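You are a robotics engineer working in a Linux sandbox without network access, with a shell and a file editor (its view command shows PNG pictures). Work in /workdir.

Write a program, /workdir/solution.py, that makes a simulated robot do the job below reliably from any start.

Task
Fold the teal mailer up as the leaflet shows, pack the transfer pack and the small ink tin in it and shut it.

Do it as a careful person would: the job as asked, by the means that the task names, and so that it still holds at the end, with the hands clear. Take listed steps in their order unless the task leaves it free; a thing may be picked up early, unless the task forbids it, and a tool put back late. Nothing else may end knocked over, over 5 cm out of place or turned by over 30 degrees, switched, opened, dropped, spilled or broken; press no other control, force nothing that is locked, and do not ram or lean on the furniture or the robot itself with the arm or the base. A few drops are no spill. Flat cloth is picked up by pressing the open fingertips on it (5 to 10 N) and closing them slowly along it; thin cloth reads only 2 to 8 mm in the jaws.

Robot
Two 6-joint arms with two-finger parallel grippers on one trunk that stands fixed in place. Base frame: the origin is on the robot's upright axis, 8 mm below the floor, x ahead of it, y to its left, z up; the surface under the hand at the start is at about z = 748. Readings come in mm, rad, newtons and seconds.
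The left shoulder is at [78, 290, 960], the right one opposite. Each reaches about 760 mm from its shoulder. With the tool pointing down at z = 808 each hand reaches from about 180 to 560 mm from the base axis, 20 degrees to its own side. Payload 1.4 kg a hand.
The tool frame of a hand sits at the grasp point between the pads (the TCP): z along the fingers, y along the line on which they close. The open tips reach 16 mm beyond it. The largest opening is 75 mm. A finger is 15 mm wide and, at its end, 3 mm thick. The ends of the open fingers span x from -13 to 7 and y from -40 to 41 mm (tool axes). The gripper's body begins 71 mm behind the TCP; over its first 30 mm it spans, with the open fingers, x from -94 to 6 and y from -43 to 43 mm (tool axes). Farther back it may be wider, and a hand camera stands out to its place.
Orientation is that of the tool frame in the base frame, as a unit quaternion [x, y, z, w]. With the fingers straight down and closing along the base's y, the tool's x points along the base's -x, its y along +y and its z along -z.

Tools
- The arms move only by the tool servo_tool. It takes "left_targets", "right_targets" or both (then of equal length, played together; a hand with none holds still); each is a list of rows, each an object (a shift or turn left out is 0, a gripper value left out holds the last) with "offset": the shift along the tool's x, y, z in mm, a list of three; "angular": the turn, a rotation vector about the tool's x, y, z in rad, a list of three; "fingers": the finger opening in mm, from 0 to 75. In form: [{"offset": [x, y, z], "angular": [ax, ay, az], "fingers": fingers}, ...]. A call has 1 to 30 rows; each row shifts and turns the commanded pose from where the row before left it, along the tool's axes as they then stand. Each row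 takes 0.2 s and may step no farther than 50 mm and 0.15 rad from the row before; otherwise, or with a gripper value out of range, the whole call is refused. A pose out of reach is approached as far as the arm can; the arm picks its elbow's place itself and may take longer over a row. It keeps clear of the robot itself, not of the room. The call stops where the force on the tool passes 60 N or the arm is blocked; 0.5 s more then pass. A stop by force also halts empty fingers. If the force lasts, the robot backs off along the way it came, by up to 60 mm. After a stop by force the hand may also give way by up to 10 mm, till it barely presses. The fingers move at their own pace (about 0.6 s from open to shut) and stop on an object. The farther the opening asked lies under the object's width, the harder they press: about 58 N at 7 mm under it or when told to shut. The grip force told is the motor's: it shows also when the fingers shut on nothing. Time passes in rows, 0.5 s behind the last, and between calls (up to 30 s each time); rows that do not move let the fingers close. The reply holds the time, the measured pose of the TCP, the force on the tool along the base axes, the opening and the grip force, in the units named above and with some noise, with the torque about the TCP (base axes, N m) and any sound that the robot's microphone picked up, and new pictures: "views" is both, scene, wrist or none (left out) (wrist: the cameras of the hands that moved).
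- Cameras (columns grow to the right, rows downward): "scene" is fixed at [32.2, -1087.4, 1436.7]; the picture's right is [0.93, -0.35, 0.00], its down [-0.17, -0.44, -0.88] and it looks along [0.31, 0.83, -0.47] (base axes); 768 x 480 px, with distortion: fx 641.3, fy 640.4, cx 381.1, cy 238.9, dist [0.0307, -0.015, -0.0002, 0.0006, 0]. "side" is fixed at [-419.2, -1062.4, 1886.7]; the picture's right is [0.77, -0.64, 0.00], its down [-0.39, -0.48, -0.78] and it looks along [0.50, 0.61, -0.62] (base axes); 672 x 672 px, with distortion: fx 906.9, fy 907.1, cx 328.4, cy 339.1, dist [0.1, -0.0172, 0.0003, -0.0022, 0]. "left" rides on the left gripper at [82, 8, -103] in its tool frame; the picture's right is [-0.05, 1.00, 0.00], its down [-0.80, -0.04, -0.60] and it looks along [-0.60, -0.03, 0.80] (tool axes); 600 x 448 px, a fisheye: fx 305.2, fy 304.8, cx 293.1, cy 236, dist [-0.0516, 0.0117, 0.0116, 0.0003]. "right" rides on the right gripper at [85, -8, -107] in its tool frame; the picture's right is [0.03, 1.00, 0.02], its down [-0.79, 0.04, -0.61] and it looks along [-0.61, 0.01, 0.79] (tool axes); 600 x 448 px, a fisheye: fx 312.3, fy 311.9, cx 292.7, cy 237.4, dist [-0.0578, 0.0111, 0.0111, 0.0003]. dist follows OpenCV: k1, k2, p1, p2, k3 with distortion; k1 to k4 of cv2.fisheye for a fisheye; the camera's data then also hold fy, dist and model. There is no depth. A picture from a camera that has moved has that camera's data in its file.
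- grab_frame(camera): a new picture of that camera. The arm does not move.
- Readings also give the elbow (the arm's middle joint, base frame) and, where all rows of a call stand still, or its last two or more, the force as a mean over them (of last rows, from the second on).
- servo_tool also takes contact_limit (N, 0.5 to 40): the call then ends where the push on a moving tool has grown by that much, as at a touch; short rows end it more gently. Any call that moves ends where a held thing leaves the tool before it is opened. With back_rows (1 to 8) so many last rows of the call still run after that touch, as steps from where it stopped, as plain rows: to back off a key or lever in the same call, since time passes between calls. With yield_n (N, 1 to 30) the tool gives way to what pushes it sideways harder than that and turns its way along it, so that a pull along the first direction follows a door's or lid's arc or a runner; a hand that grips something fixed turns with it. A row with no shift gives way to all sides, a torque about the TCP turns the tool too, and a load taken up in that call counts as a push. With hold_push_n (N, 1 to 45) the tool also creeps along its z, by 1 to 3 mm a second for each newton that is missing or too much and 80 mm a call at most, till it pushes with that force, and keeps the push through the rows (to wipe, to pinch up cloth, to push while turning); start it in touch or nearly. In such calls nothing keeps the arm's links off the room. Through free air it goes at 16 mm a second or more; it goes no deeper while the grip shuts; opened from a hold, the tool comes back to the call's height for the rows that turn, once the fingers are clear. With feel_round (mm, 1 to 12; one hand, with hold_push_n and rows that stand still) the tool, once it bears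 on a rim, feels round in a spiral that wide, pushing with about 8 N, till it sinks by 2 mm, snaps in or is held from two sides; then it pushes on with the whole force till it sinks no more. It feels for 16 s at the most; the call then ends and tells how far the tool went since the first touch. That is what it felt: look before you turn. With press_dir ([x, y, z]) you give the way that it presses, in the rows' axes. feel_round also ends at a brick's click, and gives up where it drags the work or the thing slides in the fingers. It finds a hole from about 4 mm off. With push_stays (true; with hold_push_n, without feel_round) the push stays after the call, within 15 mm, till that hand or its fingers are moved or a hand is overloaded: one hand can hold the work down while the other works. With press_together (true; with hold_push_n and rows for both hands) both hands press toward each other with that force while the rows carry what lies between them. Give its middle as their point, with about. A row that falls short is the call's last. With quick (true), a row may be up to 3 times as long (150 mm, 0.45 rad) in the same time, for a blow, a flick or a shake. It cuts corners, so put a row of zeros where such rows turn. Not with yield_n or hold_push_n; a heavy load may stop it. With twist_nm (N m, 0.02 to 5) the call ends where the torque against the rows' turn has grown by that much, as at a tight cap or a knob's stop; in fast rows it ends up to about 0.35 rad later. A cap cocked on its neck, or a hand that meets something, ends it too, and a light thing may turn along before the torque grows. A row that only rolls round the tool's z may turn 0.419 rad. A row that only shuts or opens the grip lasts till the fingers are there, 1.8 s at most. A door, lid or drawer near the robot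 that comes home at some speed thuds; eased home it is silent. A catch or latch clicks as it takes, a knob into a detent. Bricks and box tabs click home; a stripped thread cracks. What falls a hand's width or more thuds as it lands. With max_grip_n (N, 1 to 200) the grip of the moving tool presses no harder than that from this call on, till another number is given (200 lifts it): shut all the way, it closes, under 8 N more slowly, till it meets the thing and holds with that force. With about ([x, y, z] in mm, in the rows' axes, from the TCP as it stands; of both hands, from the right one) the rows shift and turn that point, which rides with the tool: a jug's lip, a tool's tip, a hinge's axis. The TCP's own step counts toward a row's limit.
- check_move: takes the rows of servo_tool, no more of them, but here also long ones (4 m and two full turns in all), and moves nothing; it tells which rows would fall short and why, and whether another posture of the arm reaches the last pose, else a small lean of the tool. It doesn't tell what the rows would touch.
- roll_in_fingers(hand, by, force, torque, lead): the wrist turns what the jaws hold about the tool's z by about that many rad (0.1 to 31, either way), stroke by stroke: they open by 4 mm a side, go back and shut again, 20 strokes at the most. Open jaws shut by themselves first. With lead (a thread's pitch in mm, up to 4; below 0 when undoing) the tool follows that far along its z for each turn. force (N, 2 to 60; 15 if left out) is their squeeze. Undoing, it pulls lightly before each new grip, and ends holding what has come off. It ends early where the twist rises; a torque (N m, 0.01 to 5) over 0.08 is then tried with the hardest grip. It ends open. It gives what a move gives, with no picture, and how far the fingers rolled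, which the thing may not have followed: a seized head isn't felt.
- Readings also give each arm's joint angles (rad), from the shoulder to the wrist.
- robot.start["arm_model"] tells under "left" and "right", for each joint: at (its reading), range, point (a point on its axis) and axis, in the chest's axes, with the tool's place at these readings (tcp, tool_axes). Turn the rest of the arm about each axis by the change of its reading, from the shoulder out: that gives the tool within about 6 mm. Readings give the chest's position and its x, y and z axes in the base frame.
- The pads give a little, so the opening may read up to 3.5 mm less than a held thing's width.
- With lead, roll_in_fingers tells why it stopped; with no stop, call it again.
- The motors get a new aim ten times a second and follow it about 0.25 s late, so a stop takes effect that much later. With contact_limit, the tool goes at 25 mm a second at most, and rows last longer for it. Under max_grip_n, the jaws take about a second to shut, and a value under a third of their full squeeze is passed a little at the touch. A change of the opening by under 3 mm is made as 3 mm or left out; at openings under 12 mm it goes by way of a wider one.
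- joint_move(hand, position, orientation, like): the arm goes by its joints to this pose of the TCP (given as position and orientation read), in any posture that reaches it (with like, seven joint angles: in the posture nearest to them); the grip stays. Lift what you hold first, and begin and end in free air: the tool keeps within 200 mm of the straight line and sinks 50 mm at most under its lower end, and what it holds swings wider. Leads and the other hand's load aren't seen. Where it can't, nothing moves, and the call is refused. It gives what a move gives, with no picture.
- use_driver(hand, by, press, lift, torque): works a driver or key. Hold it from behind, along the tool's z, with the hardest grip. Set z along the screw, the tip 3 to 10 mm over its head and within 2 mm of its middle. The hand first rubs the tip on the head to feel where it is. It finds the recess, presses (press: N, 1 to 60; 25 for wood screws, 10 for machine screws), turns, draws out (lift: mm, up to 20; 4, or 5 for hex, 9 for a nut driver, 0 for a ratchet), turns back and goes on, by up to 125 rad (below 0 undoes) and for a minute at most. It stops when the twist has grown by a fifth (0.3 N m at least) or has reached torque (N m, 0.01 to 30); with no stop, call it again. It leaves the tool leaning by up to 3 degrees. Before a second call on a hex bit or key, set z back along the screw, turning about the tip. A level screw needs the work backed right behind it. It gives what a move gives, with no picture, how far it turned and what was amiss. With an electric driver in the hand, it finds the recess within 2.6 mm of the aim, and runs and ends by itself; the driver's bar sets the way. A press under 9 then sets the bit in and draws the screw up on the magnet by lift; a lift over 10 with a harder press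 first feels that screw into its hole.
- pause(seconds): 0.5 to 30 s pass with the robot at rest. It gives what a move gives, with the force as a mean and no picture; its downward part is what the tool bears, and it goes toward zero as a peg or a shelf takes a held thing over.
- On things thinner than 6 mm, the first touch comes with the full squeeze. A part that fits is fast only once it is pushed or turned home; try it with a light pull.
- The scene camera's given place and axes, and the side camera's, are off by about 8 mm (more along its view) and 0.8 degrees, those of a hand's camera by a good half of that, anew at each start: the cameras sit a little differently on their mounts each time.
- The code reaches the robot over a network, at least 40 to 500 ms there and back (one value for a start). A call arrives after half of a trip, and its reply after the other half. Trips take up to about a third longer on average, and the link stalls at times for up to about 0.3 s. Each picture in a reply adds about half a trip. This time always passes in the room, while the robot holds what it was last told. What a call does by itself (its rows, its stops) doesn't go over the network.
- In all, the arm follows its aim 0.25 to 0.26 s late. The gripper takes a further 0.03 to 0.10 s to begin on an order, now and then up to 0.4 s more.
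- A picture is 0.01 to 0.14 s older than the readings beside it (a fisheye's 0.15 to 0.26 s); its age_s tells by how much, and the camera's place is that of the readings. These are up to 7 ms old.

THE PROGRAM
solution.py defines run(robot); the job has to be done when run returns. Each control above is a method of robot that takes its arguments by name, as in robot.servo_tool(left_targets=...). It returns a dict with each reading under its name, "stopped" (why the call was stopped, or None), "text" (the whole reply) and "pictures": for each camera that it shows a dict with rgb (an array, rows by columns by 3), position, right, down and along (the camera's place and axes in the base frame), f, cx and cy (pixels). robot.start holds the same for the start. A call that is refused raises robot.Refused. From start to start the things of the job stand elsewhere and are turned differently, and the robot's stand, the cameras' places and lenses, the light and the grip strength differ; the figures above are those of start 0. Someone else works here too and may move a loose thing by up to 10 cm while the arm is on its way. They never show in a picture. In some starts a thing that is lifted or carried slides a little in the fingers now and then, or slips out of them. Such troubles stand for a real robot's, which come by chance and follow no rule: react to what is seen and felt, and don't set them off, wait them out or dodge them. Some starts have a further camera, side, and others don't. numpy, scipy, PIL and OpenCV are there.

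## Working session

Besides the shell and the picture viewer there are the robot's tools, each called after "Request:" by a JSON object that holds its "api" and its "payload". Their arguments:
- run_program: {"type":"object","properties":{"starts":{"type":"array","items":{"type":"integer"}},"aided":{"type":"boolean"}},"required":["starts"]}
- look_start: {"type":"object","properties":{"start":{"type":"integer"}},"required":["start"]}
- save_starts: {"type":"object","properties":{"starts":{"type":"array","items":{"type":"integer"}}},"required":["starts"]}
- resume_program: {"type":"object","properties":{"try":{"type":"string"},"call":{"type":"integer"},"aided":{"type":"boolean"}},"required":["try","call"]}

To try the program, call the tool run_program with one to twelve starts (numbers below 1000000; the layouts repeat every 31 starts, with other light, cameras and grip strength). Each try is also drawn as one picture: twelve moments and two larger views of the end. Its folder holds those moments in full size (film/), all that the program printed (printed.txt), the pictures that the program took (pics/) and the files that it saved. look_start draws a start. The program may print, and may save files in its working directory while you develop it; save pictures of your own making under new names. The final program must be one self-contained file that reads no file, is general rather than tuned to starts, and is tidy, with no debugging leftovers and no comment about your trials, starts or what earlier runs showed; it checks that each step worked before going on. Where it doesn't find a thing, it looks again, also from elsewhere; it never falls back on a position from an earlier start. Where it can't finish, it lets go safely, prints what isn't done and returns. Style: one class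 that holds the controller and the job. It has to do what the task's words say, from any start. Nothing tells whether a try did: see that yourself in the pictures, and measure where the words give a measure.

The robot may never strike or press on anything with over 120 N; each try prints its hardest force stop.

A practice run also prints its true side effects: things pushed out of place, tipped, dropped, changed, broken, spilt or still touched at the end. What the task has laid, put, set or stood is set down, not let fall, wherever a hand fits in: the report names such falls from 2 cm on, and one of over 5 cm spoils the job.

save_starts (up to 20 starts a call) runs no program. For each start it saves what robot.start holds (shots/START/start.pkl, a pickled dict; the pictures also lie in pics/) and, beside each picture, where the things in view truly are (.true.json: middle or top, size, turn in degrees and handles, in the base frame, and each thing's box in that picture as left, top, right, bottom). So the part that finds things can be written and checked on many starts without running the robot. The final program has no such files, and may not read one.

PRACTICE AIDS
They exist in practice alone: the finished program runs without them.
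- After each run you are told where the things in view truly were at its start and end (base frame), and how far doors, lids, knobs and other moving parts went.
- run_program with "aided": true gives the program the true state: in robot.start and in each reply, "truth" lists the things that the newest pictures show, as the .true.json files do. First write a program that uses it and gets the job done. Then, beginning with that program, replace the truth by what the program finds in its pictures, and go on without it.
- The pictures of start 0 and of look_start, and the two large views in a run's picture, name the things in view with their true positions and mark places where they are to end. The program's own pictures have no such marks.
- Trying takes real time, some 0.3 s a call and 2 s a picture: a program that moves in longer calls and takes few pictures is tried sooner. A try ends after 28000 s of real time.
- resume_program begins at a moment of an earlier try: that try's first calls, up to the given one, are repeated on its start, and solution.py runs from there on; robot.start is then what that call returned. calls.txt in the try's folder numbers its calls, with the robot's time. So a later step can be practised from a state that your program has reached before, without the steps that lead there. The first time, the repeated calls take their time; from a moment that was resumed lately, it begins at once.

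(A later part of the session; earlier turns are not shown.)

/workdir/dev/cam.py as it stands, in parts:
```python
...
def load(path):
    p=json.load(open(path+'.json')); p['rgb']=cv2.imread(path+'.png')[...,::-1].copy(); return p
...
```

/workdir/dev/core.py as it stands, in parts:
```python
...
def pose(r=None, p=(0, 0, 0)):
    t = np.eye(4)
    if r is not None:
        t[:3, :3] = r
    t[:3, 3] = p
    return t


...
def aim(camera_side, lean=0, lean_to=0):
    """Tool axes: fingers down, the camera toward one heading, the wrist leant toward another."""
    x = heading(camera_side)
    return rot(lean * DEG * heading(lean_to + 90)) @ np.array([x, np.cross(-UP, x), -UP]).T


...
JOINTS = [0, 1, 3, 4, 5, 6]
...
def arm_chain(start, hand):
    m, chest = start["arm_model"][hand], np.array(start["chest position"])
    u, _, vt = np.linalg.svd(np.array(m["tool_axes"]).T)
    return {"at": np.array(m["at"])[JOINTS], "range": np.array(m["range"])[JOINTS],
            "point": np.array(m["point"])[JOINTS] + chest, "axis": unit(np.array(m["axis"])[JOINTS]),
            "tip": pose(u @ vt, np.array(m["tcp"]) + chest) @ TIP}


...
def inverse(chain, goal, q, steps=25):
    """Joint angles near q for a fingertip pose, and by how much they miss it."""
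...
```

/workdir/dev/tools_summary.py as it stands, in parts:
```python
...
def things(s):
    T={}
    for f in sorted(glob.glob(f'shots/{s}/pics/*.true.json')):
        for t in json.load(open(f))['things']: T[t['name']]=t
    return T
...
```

```bash
cd /workdir; cat dev/c5.py; cat dev/fit0.py | head -60; cat solution.py
```

```text
import sys,pickle,time
from core import *
from fit0 import trueM
np.set_printoptions(suppress=True,linewidth=200,precision=2)
ims=[]
for run in sys.argv[1:]:
  st,data=pickle.load(open(f'runs/{run}/data.pkl','rb')); M=trueM({t['name']:t for t in st['truth']})
  for h in HANDS:
    ch=arm_chain(st,h); S=[]; t0=time.time(); Dd=[d for d in data if d['h']==h]
    rd=lambda r:pose(Rotation.from_quat(r[h+'_orientation']).as_matrix(),r[h+'_position'])@TIP
    Xs=[inv(rd(d['r']))@camera_pose(d['r']['pictures'][h]) for d in Dd]; X=pose(Rotation.from_matrix([x[:3,:3] for x in Xs]).mean().as_matrix(),np.mean([x[:3,3] for x in Xs],0))
    for i,d in enumerate(Dd):
        r=d['r']; p=r['pictures'][h]; T=camera_pose(p)@inv(X); q=inverse(ch,T,np.array(r[h+'_joint angles'])[JOINTS])[0]
        v=make_view(p,camera_pose(p),[apply(T,finger_hull(s,r[h+'_gripper_width'])) for s in(-1,1)],arm_balls(ch,q)[:-3])
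        F,sc=search_blank(v,742) if i<6 else (M,0)
        o=sight_blank(v,F,True)
        if i<2: ims.append((p['rgb']*(0.5+0.5*v['clear'][...,None]))[...,::-1]+(1-v['clear'][...,None])*[0,0,60])
        if o and q[2]>.6: S.append((q,*o))
        else: print('miss',i,sc,end=';')
    def res(z):
        c=ERROR_MEAN+ERROR_SPREAD*z; r=[]
        for q,C,W in S:
            E=inv(M@C)@true_tip(ch,c,q)@X@twist(c[16:]); r.append(W@np.r_[rotvec(E),E[:3,3]])
        return np.r_[np.ravel(r),z]
    t1=time.time(); o=least_squares(res,np.zeros(22)); c=ERROR_MEAN+ERROR_SPREAD*o.x
    e=np.array([(true_tip(ch,c,q)-M@C@inv(X@twist(c[16:])))[:3,3] for q,C,W in S])
    print(run,h,len(S),round(t1-t0),np.sqrt((o.fun[:-22].reshape(-1,6)**2).mean(0)),'tip',np.sqrt((e**2).mean(0)),np.median(abs(e),0),'\n',o.x)
cv2.imwrite('v/a.png',np.hstack(ims[:3]).astype(np.uint8))
from cam import *; from tools_summary import things
from scipy.optimize import least_squares
HALF=[(11,-124.4),(99.8,-124.4),(99.8,-122.5),(131,-120),(157,-106.5),(157,-68),(153,-64.5),(103,-64.5),(103,-61.4),(166.2,-61.4),(166.2,-58),(173,-58),(234,-55),(234,55),(173,58),(166.2,58),(166.2,61.4),(103,61.4),(103,64.5),(153,64.5),(157,68),(157,106.5),(131,120),(99.8,122.5),(92,128),(105,132),(118,141.5),(132,157),(146.5,178),(146.5,220),(92,238),(92,244),(88.5,244),(88.5,284),(84,296),(72,301)]
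def outline(H): return np.array(H+[(-x,y) for x,y in H[::-1]],float)
def samples(O,step=5):
    P=[];N=[]
    for a,b in zip(O,np.roll(O,-1,0)):
        L=np.linalg.norm(b-a)
        if L<8: continue
        t=(b-a)/L
        for s in np.linspace(3,L-3,max(1,int(L/step))):
            q=a+t*s
            if 100<abs(q[0])<163 and 55<abs(q[1])<70: continue
            if abs(q[0])<12 and q[1]<0: continue
            P.append([*q,1.5]); N.append([t[1],-t[0],0])
    return np.array(P),np.array(N)
def teal(rgb):
    f=rgb.astype(np.float32); return (f[...,1]+f[...,2]-2*f[...,0])/(f.sum(-1)+20)
def dT(x):
    T=np.eye(4);T[:3,:3]=Rot.from_rotvec(x[:3]).as_matrix();T[:3,3]=x[3:];return T
def fit(p,M,O,T=None,ranges=(28,20,12,6,4,3)):
    T=cam_pose(p) if T is None else T
    P,N=samples(O); P=P@M[:3,:3].T+M[:3,3]; N=N@M[:3,:3].T
    im=cv2.GaussianBlur(p['rgb'].astype(np.float32),(0,0),0.7)
    for R in ranges:
        uv=proj(p,P,T); tg=proj(p,P+np.cross([0,0,1],N),T)-uv; n=np.c_[tg[:,1],-tg[:,0]]; n/=np.linalg.norm(n,axis=1)[:,None]
        n*=np.sign(((proj(p,P+N,T)-uv)*n).sum(1))[:,None]
        s=np.arange(-R-3,R+3.01,0.5); g=(uv[:,None]+s[None,:,None]*n[:,None]).astype(np.float32)
        c=cv2.remap(im,g[...,0],g[...,1],cv2.INTER_LINEAR); t=teal(c)
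        ok=(t[:,:-12]>0.22)&(t[:,12:]<0.08)&(c[:,12:,0]>c[:,:-12,0]+25)
        r=c[...,0]; d=(r[:,7:-5]-r[:,5:-7])*ok
        k=d.argmax(1); v=(d.max(1)>3)&(k>0)&(k<d.shape[1]-1)
        dd=r[:,7:-5]-r[:,5:-7]; i=np.arange(len(k)); kk=np.clip(k,1,d.shape[1]-2)
        a,b,e=dd[i,kk-1],dd[i,kk],dd[i,kk+1]; sub=np.clip(0.5*(a-e)/np.minimum(a-2*b+e,-1e-3),-1,1)
        q=uv+n*(s[k+6]+0.5*sub)[:,None]
        if v.sum()<30: return T,0,9
        w=0.3 if R>10 else 0.003
        f=lambda x:np.r_[((proj(p,P[v],T@dT(x))-q[v])*n[v]).sum(1),x[3:]*w]
        o=least_squares(f,np.zeros(6),loss='cauchy',f_scale=max(R/6,0.5),x_scale=[1e-3]*3+[1]*3); T=T@dT(o.x)
    res=np.abs(o.fun[:-3]); return T,(res<1).sum()/len(P),np.median(res)
def trueM(T):
    m=T['teal mailer']
    L={'':(0,0),' back wall':(0,93),' front wall':(0,-92.7),' lid':(0,184.6),' tuck flap':(0,272.2)}
    for sd,k in(('left',-1),('right',1)):
        for n,(x,y) in {'back ear':(127.3,91.7),'front ear':(127.4,-91.7),'inner wall':(203.8,0),'lid wing':(115.3,185.5),'outer wall':(134.8,0),'wall top':(169.8,0)}.items(): L[f' {sd} {n}']=(k*x,y)
    a=np.array([complex(*v) for n,v in L.items() if 'teal mailer'+n in T]); b=np.array([complex(*T['teal mailer'+n]['centre'][:2]) for n in L if 'teal mailer'+n in T])
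    y=np.angle(((b-b.mean())*np.conj(a-a.mean())).sum()); c=b.mean()-a.mean()*np.exp(1j*y)
    return frame([c.real,c.imag,(m['centre'][2]+sum(m['foot_top_z']))/3],y)
if __name__=='__main__':
    O=outline(HALF); st=[]
    for s in range(31):
        M=trueM(things(s))
        for c in('left','right'):
            p=load(f'shots/{s}/pics/000_{c}'); T,fr,med=fit(p,M,O); T0=cam_pose(p)
            d=pickle.load(open(f'shots/{s}/start.pkl','rb')); tcp=np.r_[d[c+'_position'],1]; E=T@np.linalg.inv(T0)
            print(s,c,round(fr,2),round(med,2),'rot',np.degrees(Rot.from_matrix(E[:3,:3]).as_rotvec()).round(1),'cam',(T[:3,3]-T0[:3,3]).round(1),'tcp',(E@tcp-tcp)[:3].round(1))
            if fr>0.5:
                im=rectify(p,M,(-250,250),(-140,320),2,T,z=1.5).astype(np.float32); t=teal(im)
                tc=np.median(im[t>0.25],0); im=im/tc*np.array([45,120,120]); im[(t<0.2)&(im.sum(-1)<270)]=np.nan
                st.append(im.astype(np.float16))
import sys; sys.path.insert(0,'/workdir/dev')
from exp import *
def run(robot):
    s=Exp(robot,'004_start8'); P=s.P
    Q=lambda x,z,op=40,t=30:P([x,-87,z],-90,(0,t))@pose(None,[0,op/2,0])
    A=lambda a,r,off=0,op=40,t=30:Q(99.8+r*np.cos(a*D)+off*np.sin(a*D),r*np.sin(a*D)-off*np.cos(a*D),op,t)
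    s.go(P([-40,-90,40],-90,(0,-15)),Q(170,40),lf=0,rf=40)
    s.go(P([-40,-90,-20],-90,(0,-15)),Q(165,-7),step=10); s.look('down',('right',))
    s.go(right=Q(165,-1.5)); s.go(right=Q(146,-1.5),step=4); s.look('push',('right',)); s.go(right=A(12,48),step=4); s.look('12',('right',)); s.go(right=[A(a,48) for a in(25,40,60)],step=4); s.look('60')
    s.go(right=[A(30,60),Q(175,20)],step=10); s.look('rel')
    for m in(90,90,120,150,170):
        s.go(right=[Q(180,10,0)],rf=0)
        s.go(right=[A(a,42,4,0) for a in range(20,m+1,10)],step=10); s.look(str(m))
        s.go(right=[A(a,45,4,0) for a in range(m,20,-20)]+[Q(175,20,0)],step=20); s.look('rel')
    s.r=robot.pause(seconds=30); s.look('30s')
    s.go(right=[A(30,80,0,0),A(90,80,0,0),A(150,80,0,0)]+[A(a,48,-4,0,0) for a in range(150,44,-15)],step=20); s.look('back45')
    s.go(right=[A(120,60,0,0,0),A(120,90,0,0,0)]); s.look('rel')

    s.go(left=P([-100,0,100],-90))
    for p in([0,0,0],[0,150,0]):
        p=np.array(p); s.go(right=P(p+[0,0,100],-90));s.go(right=P(p+[0,0,10],-90))
        for d in([0,0,-10],[0,0,-20],[0,0,-30],[10,0,-30],[-10,0,-30],[0,0,-30],[0,10,-30],[0,-10,-30],[0,0,-30],[0,0,-20],[0,0,-10],[0,0,10]):
            s.go(right=P(p+d,-90)); s.log(d,s.tip('right'),s.M[:3,:3].T@s.r['right_contact_force'])
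```

```bash
cd /workdir; ls v pics | head -60; cat dev/kin.py; cat dev/tools_summary.py; python3 - <<'E'
import sys; sys.path.insert(0,'dev')
from tools_summary import things
T=things(8)
for k,v in T.items(): print(k,{a:b for a,b in v.items() if a not in('name','box')})
E
```

```text
pics:

v:
a.png
b.png
leaf.png
m.png
scenes.png
tmpl.png
import numpy as np
from scipy.spatial.transform import Rotation as Rot
JI=[0,1,3,4,5,6]
def rot(v):
    v=np.asarray(v,float); a=np.sqrt(v@v)
    if a<1e-12: return np.eye(3)
    x,y,z=v/a; K=np.array([[0,-z,y],[z,0,-x],[-y,x,0]]); return np.eye(3)+np.sin(a)*K+(1-np.cos(a))*K@K
def rvec(R):
    v=np.array([R[2,1]-R[1,2],R[0,2]-R[2,0],R[1,0]-R[0,1]])/2; s=np.sqrt(v@v); c=(np.trace(R)-1)/2
    if s<1e-3 and c<0: return Rot.from_matrix(R).as_rotvec()
    return v*(np.arctan2(s,c)/s if s>1e-12 else 1)
def pose(R=None,p=(0,0,0)):
    T=np.eye(4)
    if R is not None: T[:3,:3]=R
    T[:3,3]=p; return T
def inv(T): return pose(T[:3,:3].T,-T[:3,:3].T@T[:3,3])
def app(T,P): return np.asarray(P,float)@T[:3,:3].T+T[:3,3]
def unit(v): v=np.asarray(v,float); return v/np.linalg.norm(v)
def blend(A,B,s): return pose(A[:3,:3]@rot(s*rvec(A[:3,:3].T@B[:3,:3])),A[:3,3]+s*(B[:3,3]-A[:3,3]))
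class Arm:
    def __init__(s,start,h):
        m=start['arm_model'][h]; c=np.array(start['chest position'])
        s.at=np.array(m['at'])[JI]; s.rng=np.array(m['range'])[JI]; s.pt=np.array(m['point'])[JI]+c
        s.ax=np.array([unit(a) for a in np.array(m['axis'])[JI]])
        u,_,vt=np.linalg.svd(np.array(m['tool_axes']).T); s.T0=pose(u@vt,np.array(m['tcp'])+c)
    def fk(s,q,full=False):
        R=np.eye(3); p=np.zeros(3); P=[];A=[]
        for a,c,d in zip(s.ax,s.pt,q-s.at):
            P.append(R@c+p); A.append(R@a); Q=rot(a*d); p=p+R@(c-Q@c); R=R@Q
        T=pose(R,p)@s.T0
        return (T,np.array(P),np.array(A)) if full else T
    def ik(s,G,q,margin=0.0,n=40):
        q=np.array(q,float)
        for _ in range(n):
            T,P,A=s.fk(q,True); e=np.r_[G[:3,3]-T[:3,3],200*rvec(G[:3,:3]@T[:3,:3].T)]
            if e@e<1e-3: break
            J=np.r_[np.cross(A,T[:3,3]-P).T,200*A.T]; d=np.linalg.solve(J.T@J+30*np.eye(6),J.T@e)
            q=np.clip(q+d*min(1,0.5/np.abs(d).max()),s.rng[:,0]+margin,s.rng[:,1]-margin)
        return q,np.sqrt(e@e)
def tool(az,tilt=(0,0)):
    """tool x (camera side) toward azimuth az (deg), pointing down, then tilted by a horizontal rotation vector in deg"""
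    a=np.radians(az); x=np.array([np.cos(a),np.sin(a),0]); z=np.array([0,0,-1.])
    return rot(np.radians([*tilt,0]))@np.array([x,np.cross(z,x),z]).T
def twist(x): return pose(rot(x[:3]),x[3:])
D=np.pi/180
PRIOR=np.r_[np.zeros(6),np.array([.1,.1,.6,.8])*D,np.zeros(12)]
SIGMA=np.r_[[1.8*D]*6,np.array([.07,.1,.2,.4])*D,[.4*D]*2,.01*D,[3.]*3,[.3*D]*3,[2.5]*3]
def gravity(arm,q):
    T,P,A=arm.fk(q,True)
    X=np.array([(P[1]+P[2])/2,(P[2]+P[3])/2,(P[3]+P[4])/2,P[5],app(T,[-44,0,-100])]); m=np.array([1.4,1,.47,.4,.6])
    return np.array([0]+[9.81e-3*(m[j-1:]@(X[j-1:]-P[j]))@[A[j][1],-A[j][0],0] for j in range(1,5)]+[0])
def true_pose(arm,c,q): return twist(c[10:16])@arm.fk(q+c[:6]+np.r_[0,c[6:10],0]*gravity(arm,q))
import json,glob,pickle,os
import numpy as np
def things(s):
    T={}
    for f in sorted(glob.glob(f'shots/{s}/pics/*.true.json')):
        for t in json.load(open(f))['things']: T[t['name']]=t
    return T
if __name__=='__main__':
  for s in range(31):
    T=things(s); d=pickle.load(open(f'shots/{s}/start.pkl','rb'))
    m=T['teal mailer']; p=T.get('transfer pack',{}); i=T.get('small ink tin',{})
    print(s,m['centre'],m['size'],m['yaw'],m['foot_top_z'],'| pack',p.get('centre'),p.get('size'),p.get('yaw'),'| tin',i.get('centre'),i.get('size'),list(d['pictures']).__len__(), d['pictures']['scene']['position'], [n for n in T if not n.startswith('teal') and n not in('transfer pack','small ink tin')])
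teal mailer {'centre': [378.0, -43.0, 740.0], 'size': [206.0, 123.0, 3.0], 'yaw': -82.0, 'tilt': 0, 'foot_top_z': [739.0, 742.0]}
transfer pack {'centre': [332.0, 269.0, 748.0], 'size': [102.0, 55.0, 18.0], 'yaw': -17.0, 'tilt': 0, 'foot_top_z': [739.0, 757.0]}
teal mailer inside {'top': [382.0, -43.0, 742.0], 'size': [162.0, 96.0], 'yaw': -82.0}
small ink tin {'centre': [333.0, -390.0, 749.0], 'size': [56.0, 56.0, 19.0], 'yaw': 147.0, 'tilt': 0, 'foot_top_z': [739.0, 758.0]}
teal mailer left wall top {'centre': [356.0, 125.0, 740.0], 'moves': 'turns', 'axis': [0.99, 0.13, 0.0], 'pivot': [357.0, 121.0, 740.0], 'now': 0.0, 'shut_open': [90.0, 0.0]}
teal mailer left outer wall {'centre': [361.0, 90.0, 740.0], 'moves': 'turns', 'axis': [0.99, 0.13, 0.0], 'pivot': [365.0, 59.0, 740.0], 'now': 0.0, 'shut_open': [90.0, 0.0]}
teal mailer left inner wall {'centre': [352.0, 159.0, 740.0], 'handles': [[349.0, 182.0, 740.0]], 'moves': 'turns', 'axis': [0.99, 0.13, 0.0], 'pivot': [356.0, 128.0, 740.0], 'now': 0.0, 'shut_open': [90.0, 0.0]}
teal mailer left front ear {'centre': [271.0, 71.0, 740.0], 'handles': [[272.0, 93.0, 740.0]], 'moves': 'turns', 'axis': [0.99, 0.13, 0.0], 'pivot': [272.0, 43.0, 740.0], 'now': -0.0, 'shut_open': [90.0, 0.0]}
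teal mailer right front ear {'centre': [304.0, -182.0, 740.0], 'handles': [[311.0, -203.0, 740.0]], 'moves': 'turns', 'axis': [-0.99, -0.13, 0.0], 'pivot': [299.0, -155.0, 740.0], 'now': -0.0, 'shut_open': [90.0, 0.0]}
teal mailer left back ear {'centre': [453.0, 95.0, 740.0], 'handles': [[446.0, 116.0, 740.0]], 'moves': 'turns', 'axis': [0.99, 0.13, 0.0], 'pivot': [458.0, 68.0, 740.0], 'now': 0.0, 'shut_open': [90.0, 0.0]}
teal mailer front wall {'centre': [286.0, -56.0, 740.0], 'moves': 'turns', 'axis': [-0.13, 0.99, 0.0], 'pivot': [317.0, -51.0, 740.0], 'now': 0.0, 'shut_open': [90.0, 0.0]}
teal mailer right outer wall {'centre': [396.0, -177.0, 740.0], 'moves': 'turns', 'axis': [-0.99, -0.13, 0.0], 'pivot': [392.0, -146.0, 740.0], 'now': 0.0, 'shut_open': [90.0, 0.0]}
teal mailer right wall top {'centre': [401.0, -212.0, 740.0], 'moves': 'turns', 'axis': [-0.99, -0.13, 0.0], 'pivot': [400.0, -208.0, 740.0], 'now': 0.0, 'shut_open': [90.0, 0.0]}
teal mailer right inner wall {'centre': [405.0, -246.0, 740.0], 'handles': [[408.0, -269.0, 740.0]], 'moves': 'turns', 'axis': [-0.99, -0.13, 0.0], 'pivot': [401.0, -215.0, 740.0], 'now': 0.0, 'shut_open': [90.0, 0.0]}
teal mailer back wall {'centre': [471.0, -31.0, 740.0], 'moves': 'turns', 'axis': [0.13, -0.99, 0.0], 'pivot': [439.0, -35.0, 740.0], 'now': -0.0, 'shut_open': [90.0, 0.0]}
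teal mailer right back ear {'centre': [486.0, -158.0, 740.0], 'handles': [[485.0, -180.0, 740.0]], 'moves': 'turns', 'axis': [-0.99, -0.13, 0.0], 'pivot': [485.0, -130.0, 740.0], 'now': 0.0, 'shut_open': [90.0, 0.0]}
```

View /workdir/start0/pics/000_side.png

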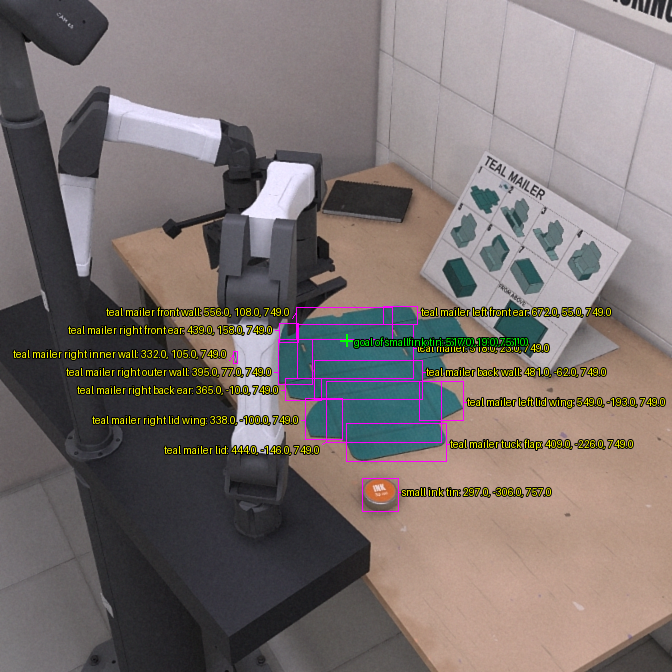

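View /workdir/v/leaf.png

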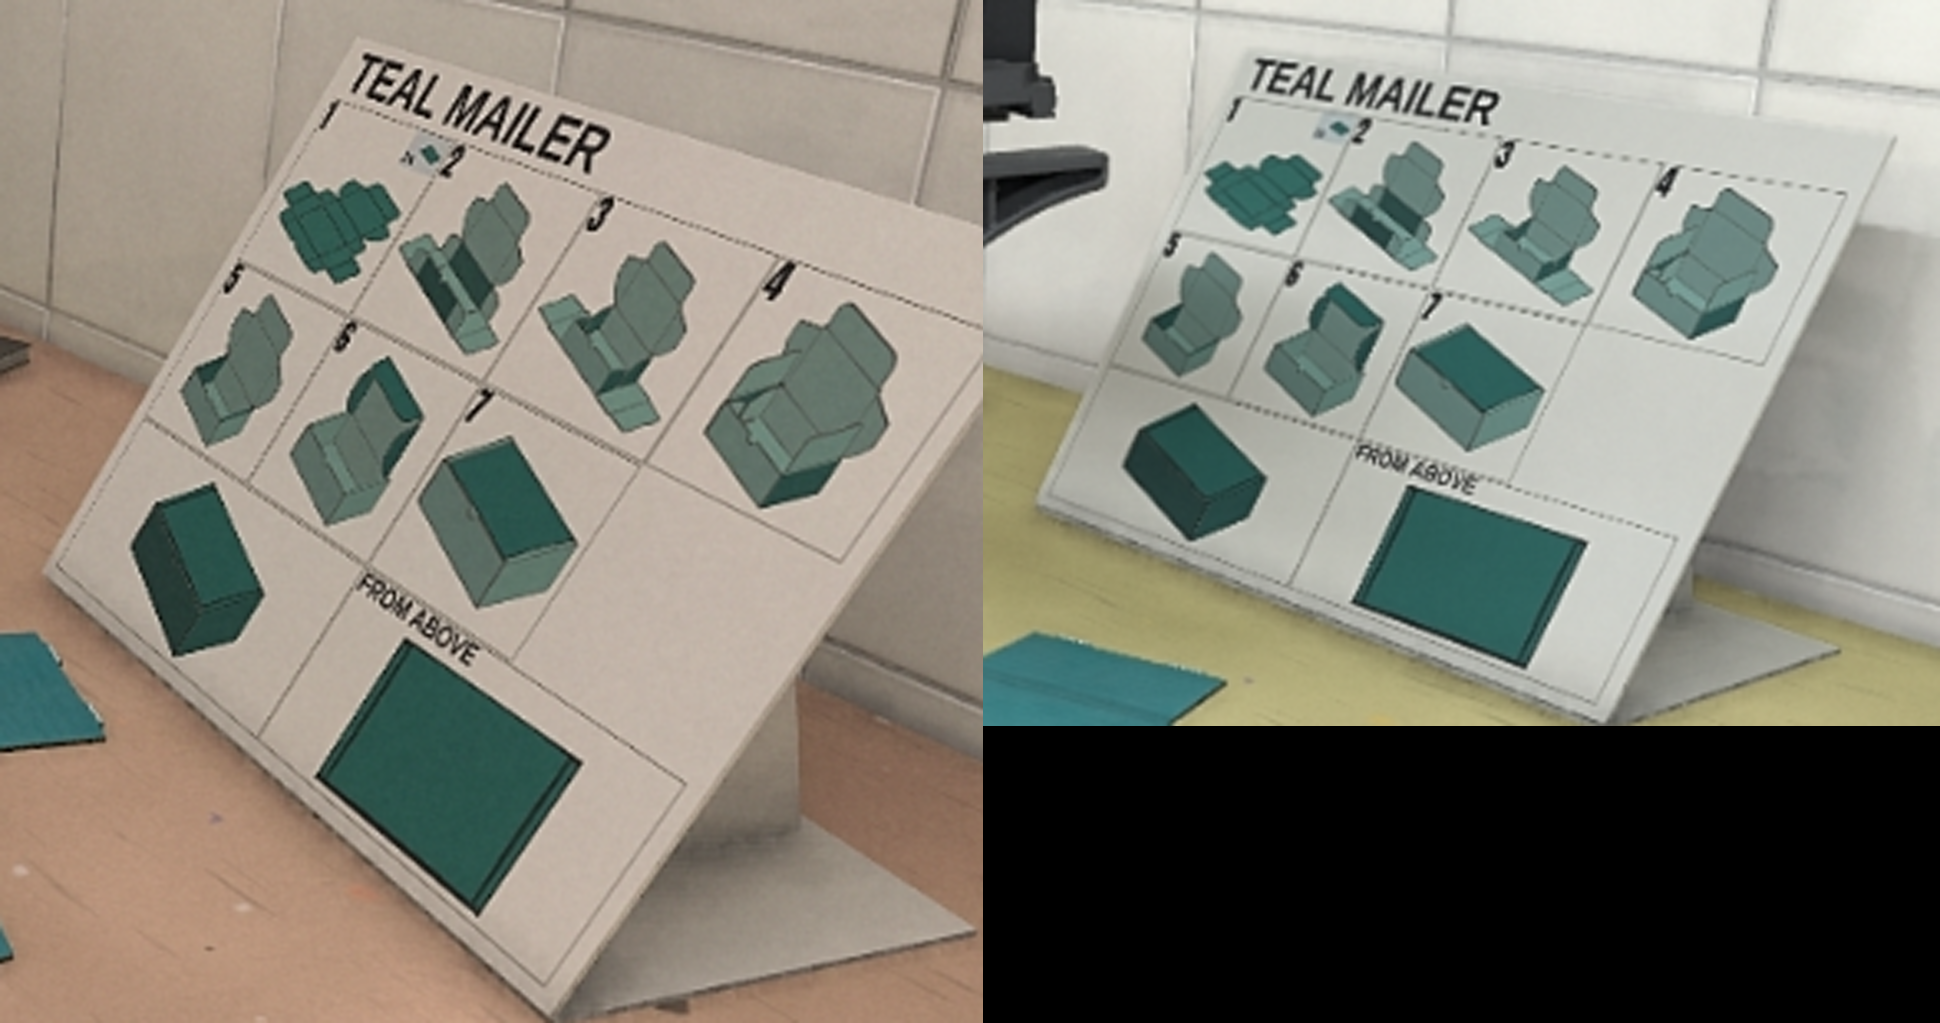

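View /workdir/v/m.png

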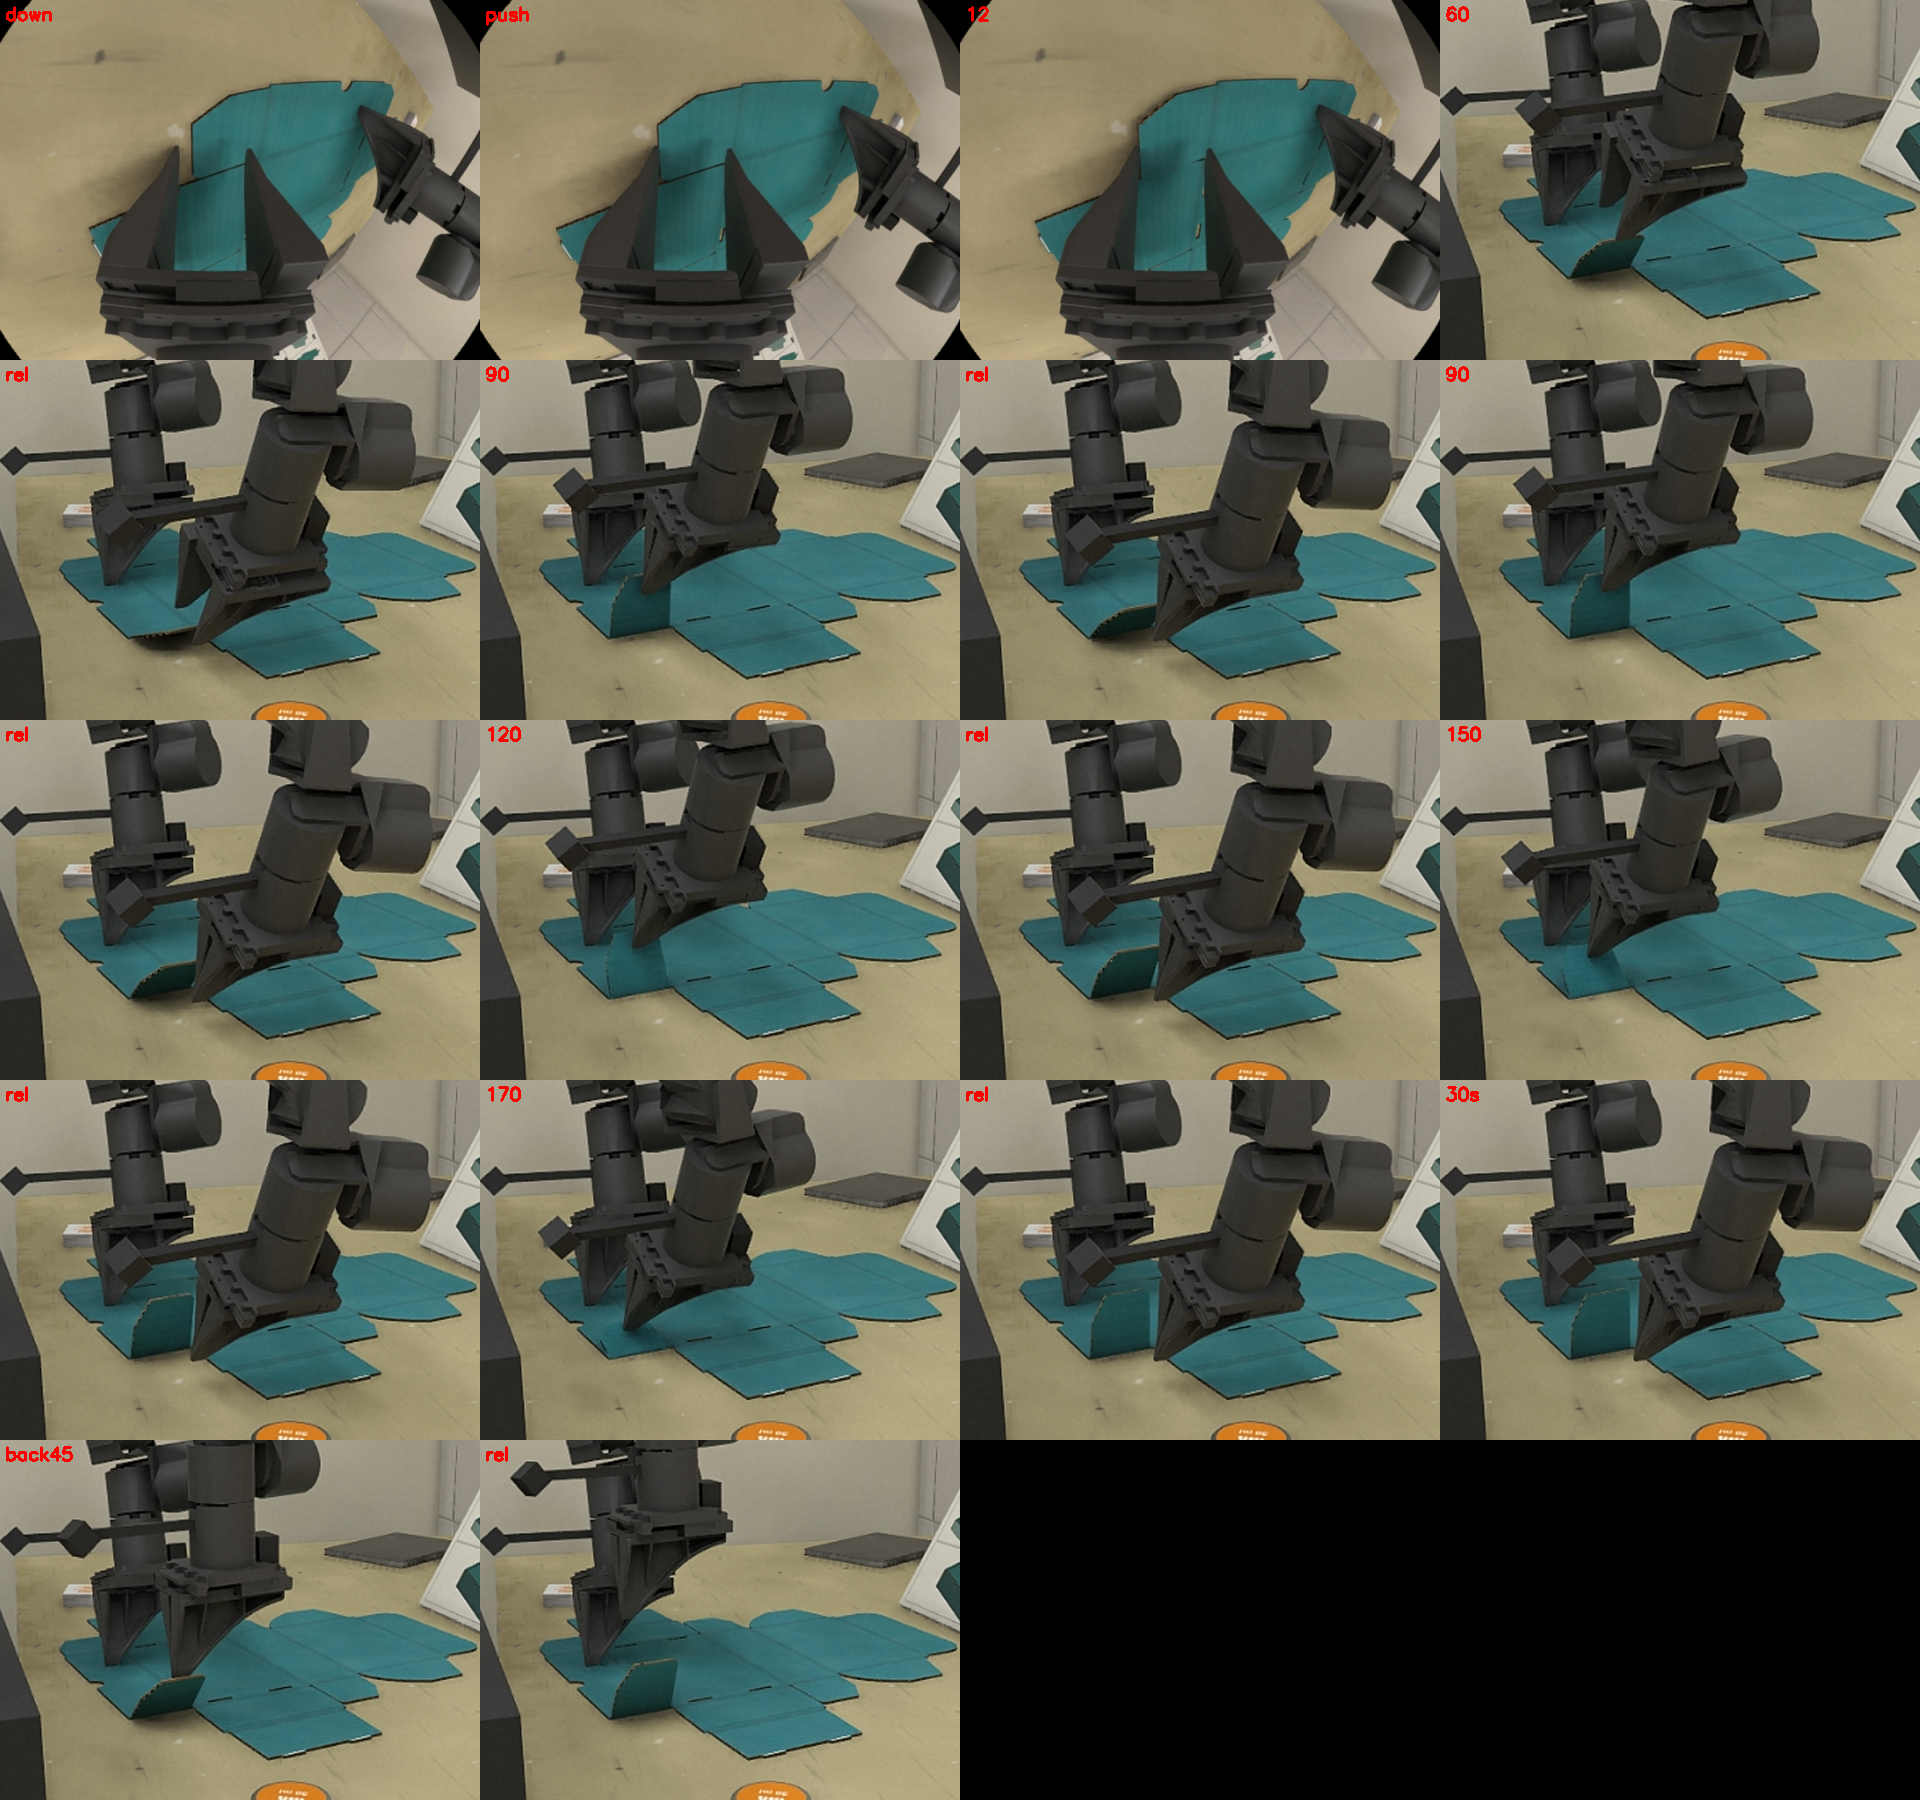

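```bash
cd /workdir; cat dev/mk.sh; cat > dev/r3.py <<'E'
import pickle
from core import *
np.set_printoptions(suppress=True,linewidth=200,precision=2)
st=pickle.load(open('shots/8/start.pkl','rb')); ch=arm_chain(st,'right'); q0=np.array(st['right_joint angles'])[JOINTS]
print(ch['range'].T, q0, st.keys())
for lean in(0,15,30):
  for x in(250,320,400):
    o=[]
    for z in range(900,1300,20):
        q,e=inverse(ch,pose(aim(180,lean,180),[x,-170,z]),q0,60)
        if e<1 and (q>ch['range'][:,0]+.1).all() and (q<ch['range'][:,1]-.1).all(): o.append(z)
    print(lean,x,o[:1],o[-1:])
E
PYTHONPATH=dev python3 dev/r3.py; head -c 1500 runs/009_start8/calls.txt; ls runs/009_start8
```

```text
#!/bin/bash
cd /workdir; cat src/p*.py > dev/core.py
1 2.0 s servo_tool
2 3.8 s servo_tool
3 3.9 s grab_frame
4 4.8 s servo_tool
5 6.4 s servo_tool
6 6.5 s grab_frame
7 7.8 s servo_tool
8 7.8 s grab_frame
9 10.9 s servo_tool
10 11.0 s grab_frame
11 13.1 s servo_tool
12 13.2 s grab_frame
13 14.1 s servo_tool
14 16.9 s servo_tool
15 17.0 s grab_frame
16 18.9 s servo_tool
17 19.0 s grab_frame
18 19.9 s servo_tool
19 22.7 s servo_tool
20 22.8 s grab_frame
21 24.7 s servo_tool
22 24.8 s grab_frame
23 25.8 s servo_tool
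24 29.2 s servo_tool
25 29.2 s grab_frame
26 31.4 s servo_tool
27 31.5 s grab_frame
28 32.4 s servo_tool
29 36.5 s servo_tool
30 36.5 s grab_frame
31 39.1 s servo_tool
32 39.2 s grab_frame
33 40.1 s servo_tool
34 44.6 s servo_tool
35 44.6 s grab_frame
36 47.4 s servo_tool
37 47.5 s grab_frame
38 78.3 s pause
39 78.4 s grab_frame
40 84.0 s servo_tool
41 84.0 s grab_frame
42 85.9 s servo_tool
43 85.9 s grab_frame
44 87.9 s servo_tool
45 88.9 s servo_tool
46 90.3 s servo_tool
47 91.2 s servo_tool
48 92.0 s servo_tool
49 92.8 s servo_tool
50 93.6 s servo_tool
51 94.4 s servo_tool
52 95.2 s servo_tool
53 96.0 s servo_tool
54 96.8 s servo_tool
55 97.5 s servo_tool
56 98.4 s servo_tool
57 99.2 s servo_tool
58 100.0 s servo_tool
59 101.9 s servo_tool
60 103.3 s servo_tool
61 104.1 s servo_tool
62 104.9 s servo_tool
63 105.7 s servo_tool
64 106.5 s servo_tool
65 107.3 s servo_tool
66 108.2 s servo_tool
67 109.0 s servo_tool
68 109.8 s servo_tool
69 110.6 s servo_tool
70 111.4 s servo_tool
71 112.2 s servo_tool
72 113.0 s servo_calls.txt
film
film.png
log.txt
m.png
pics
printed.txt
rec.pkl
solution.pyTraceback (most recent call last):
  File "/workdir/dev/r3.py", line 2, in <module>
    from core import *
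  File "/workdir/dev/core.py", line 6, in <module>
    import cv2
ModuleNotFoundError: No module named 'cv2'
```

```bash
cd /workdir; echo $PYTHONPATH; python3 dev/r3.py; df -h . | tail -1
```

```text
[[-2.58 -1.54  0.03 -1.54  0.03 -2.06]
 [ 3.02  2.06  3.05  1.54  3.11  2.06]] [0.47 0.14 1.69 1.31 1.57 0.47] dict_keys(['stopped', 'text', 'clock', 'left_position', 'left_orientation', 'left_contact_force', 'left_ft_torque', 'left_gripper_width', 'left_grasp_force', 'left_joint angles', 'left_elbow', 'right_position', 'right_orientation', 'right_contact_force', 'right_ft_torque', 'right_gripper_width', 'right_grasp_force', 'right_joint angles', 'right_elbow', 'chest position', 'chest axes', 'pictures', 'arm_model'])
0 250 [900] [980]
0 320 [900] [980]
0 400 [900] [940]
15 250 [900] [1020]
15 320 [900] [1040]
15 400 [900] [1020]
30 250 [900] [1080]
30 320 [900] [1100]
30 400 [900] [1100]
/dev/vda        252G  1.9G   80G   3% /
```

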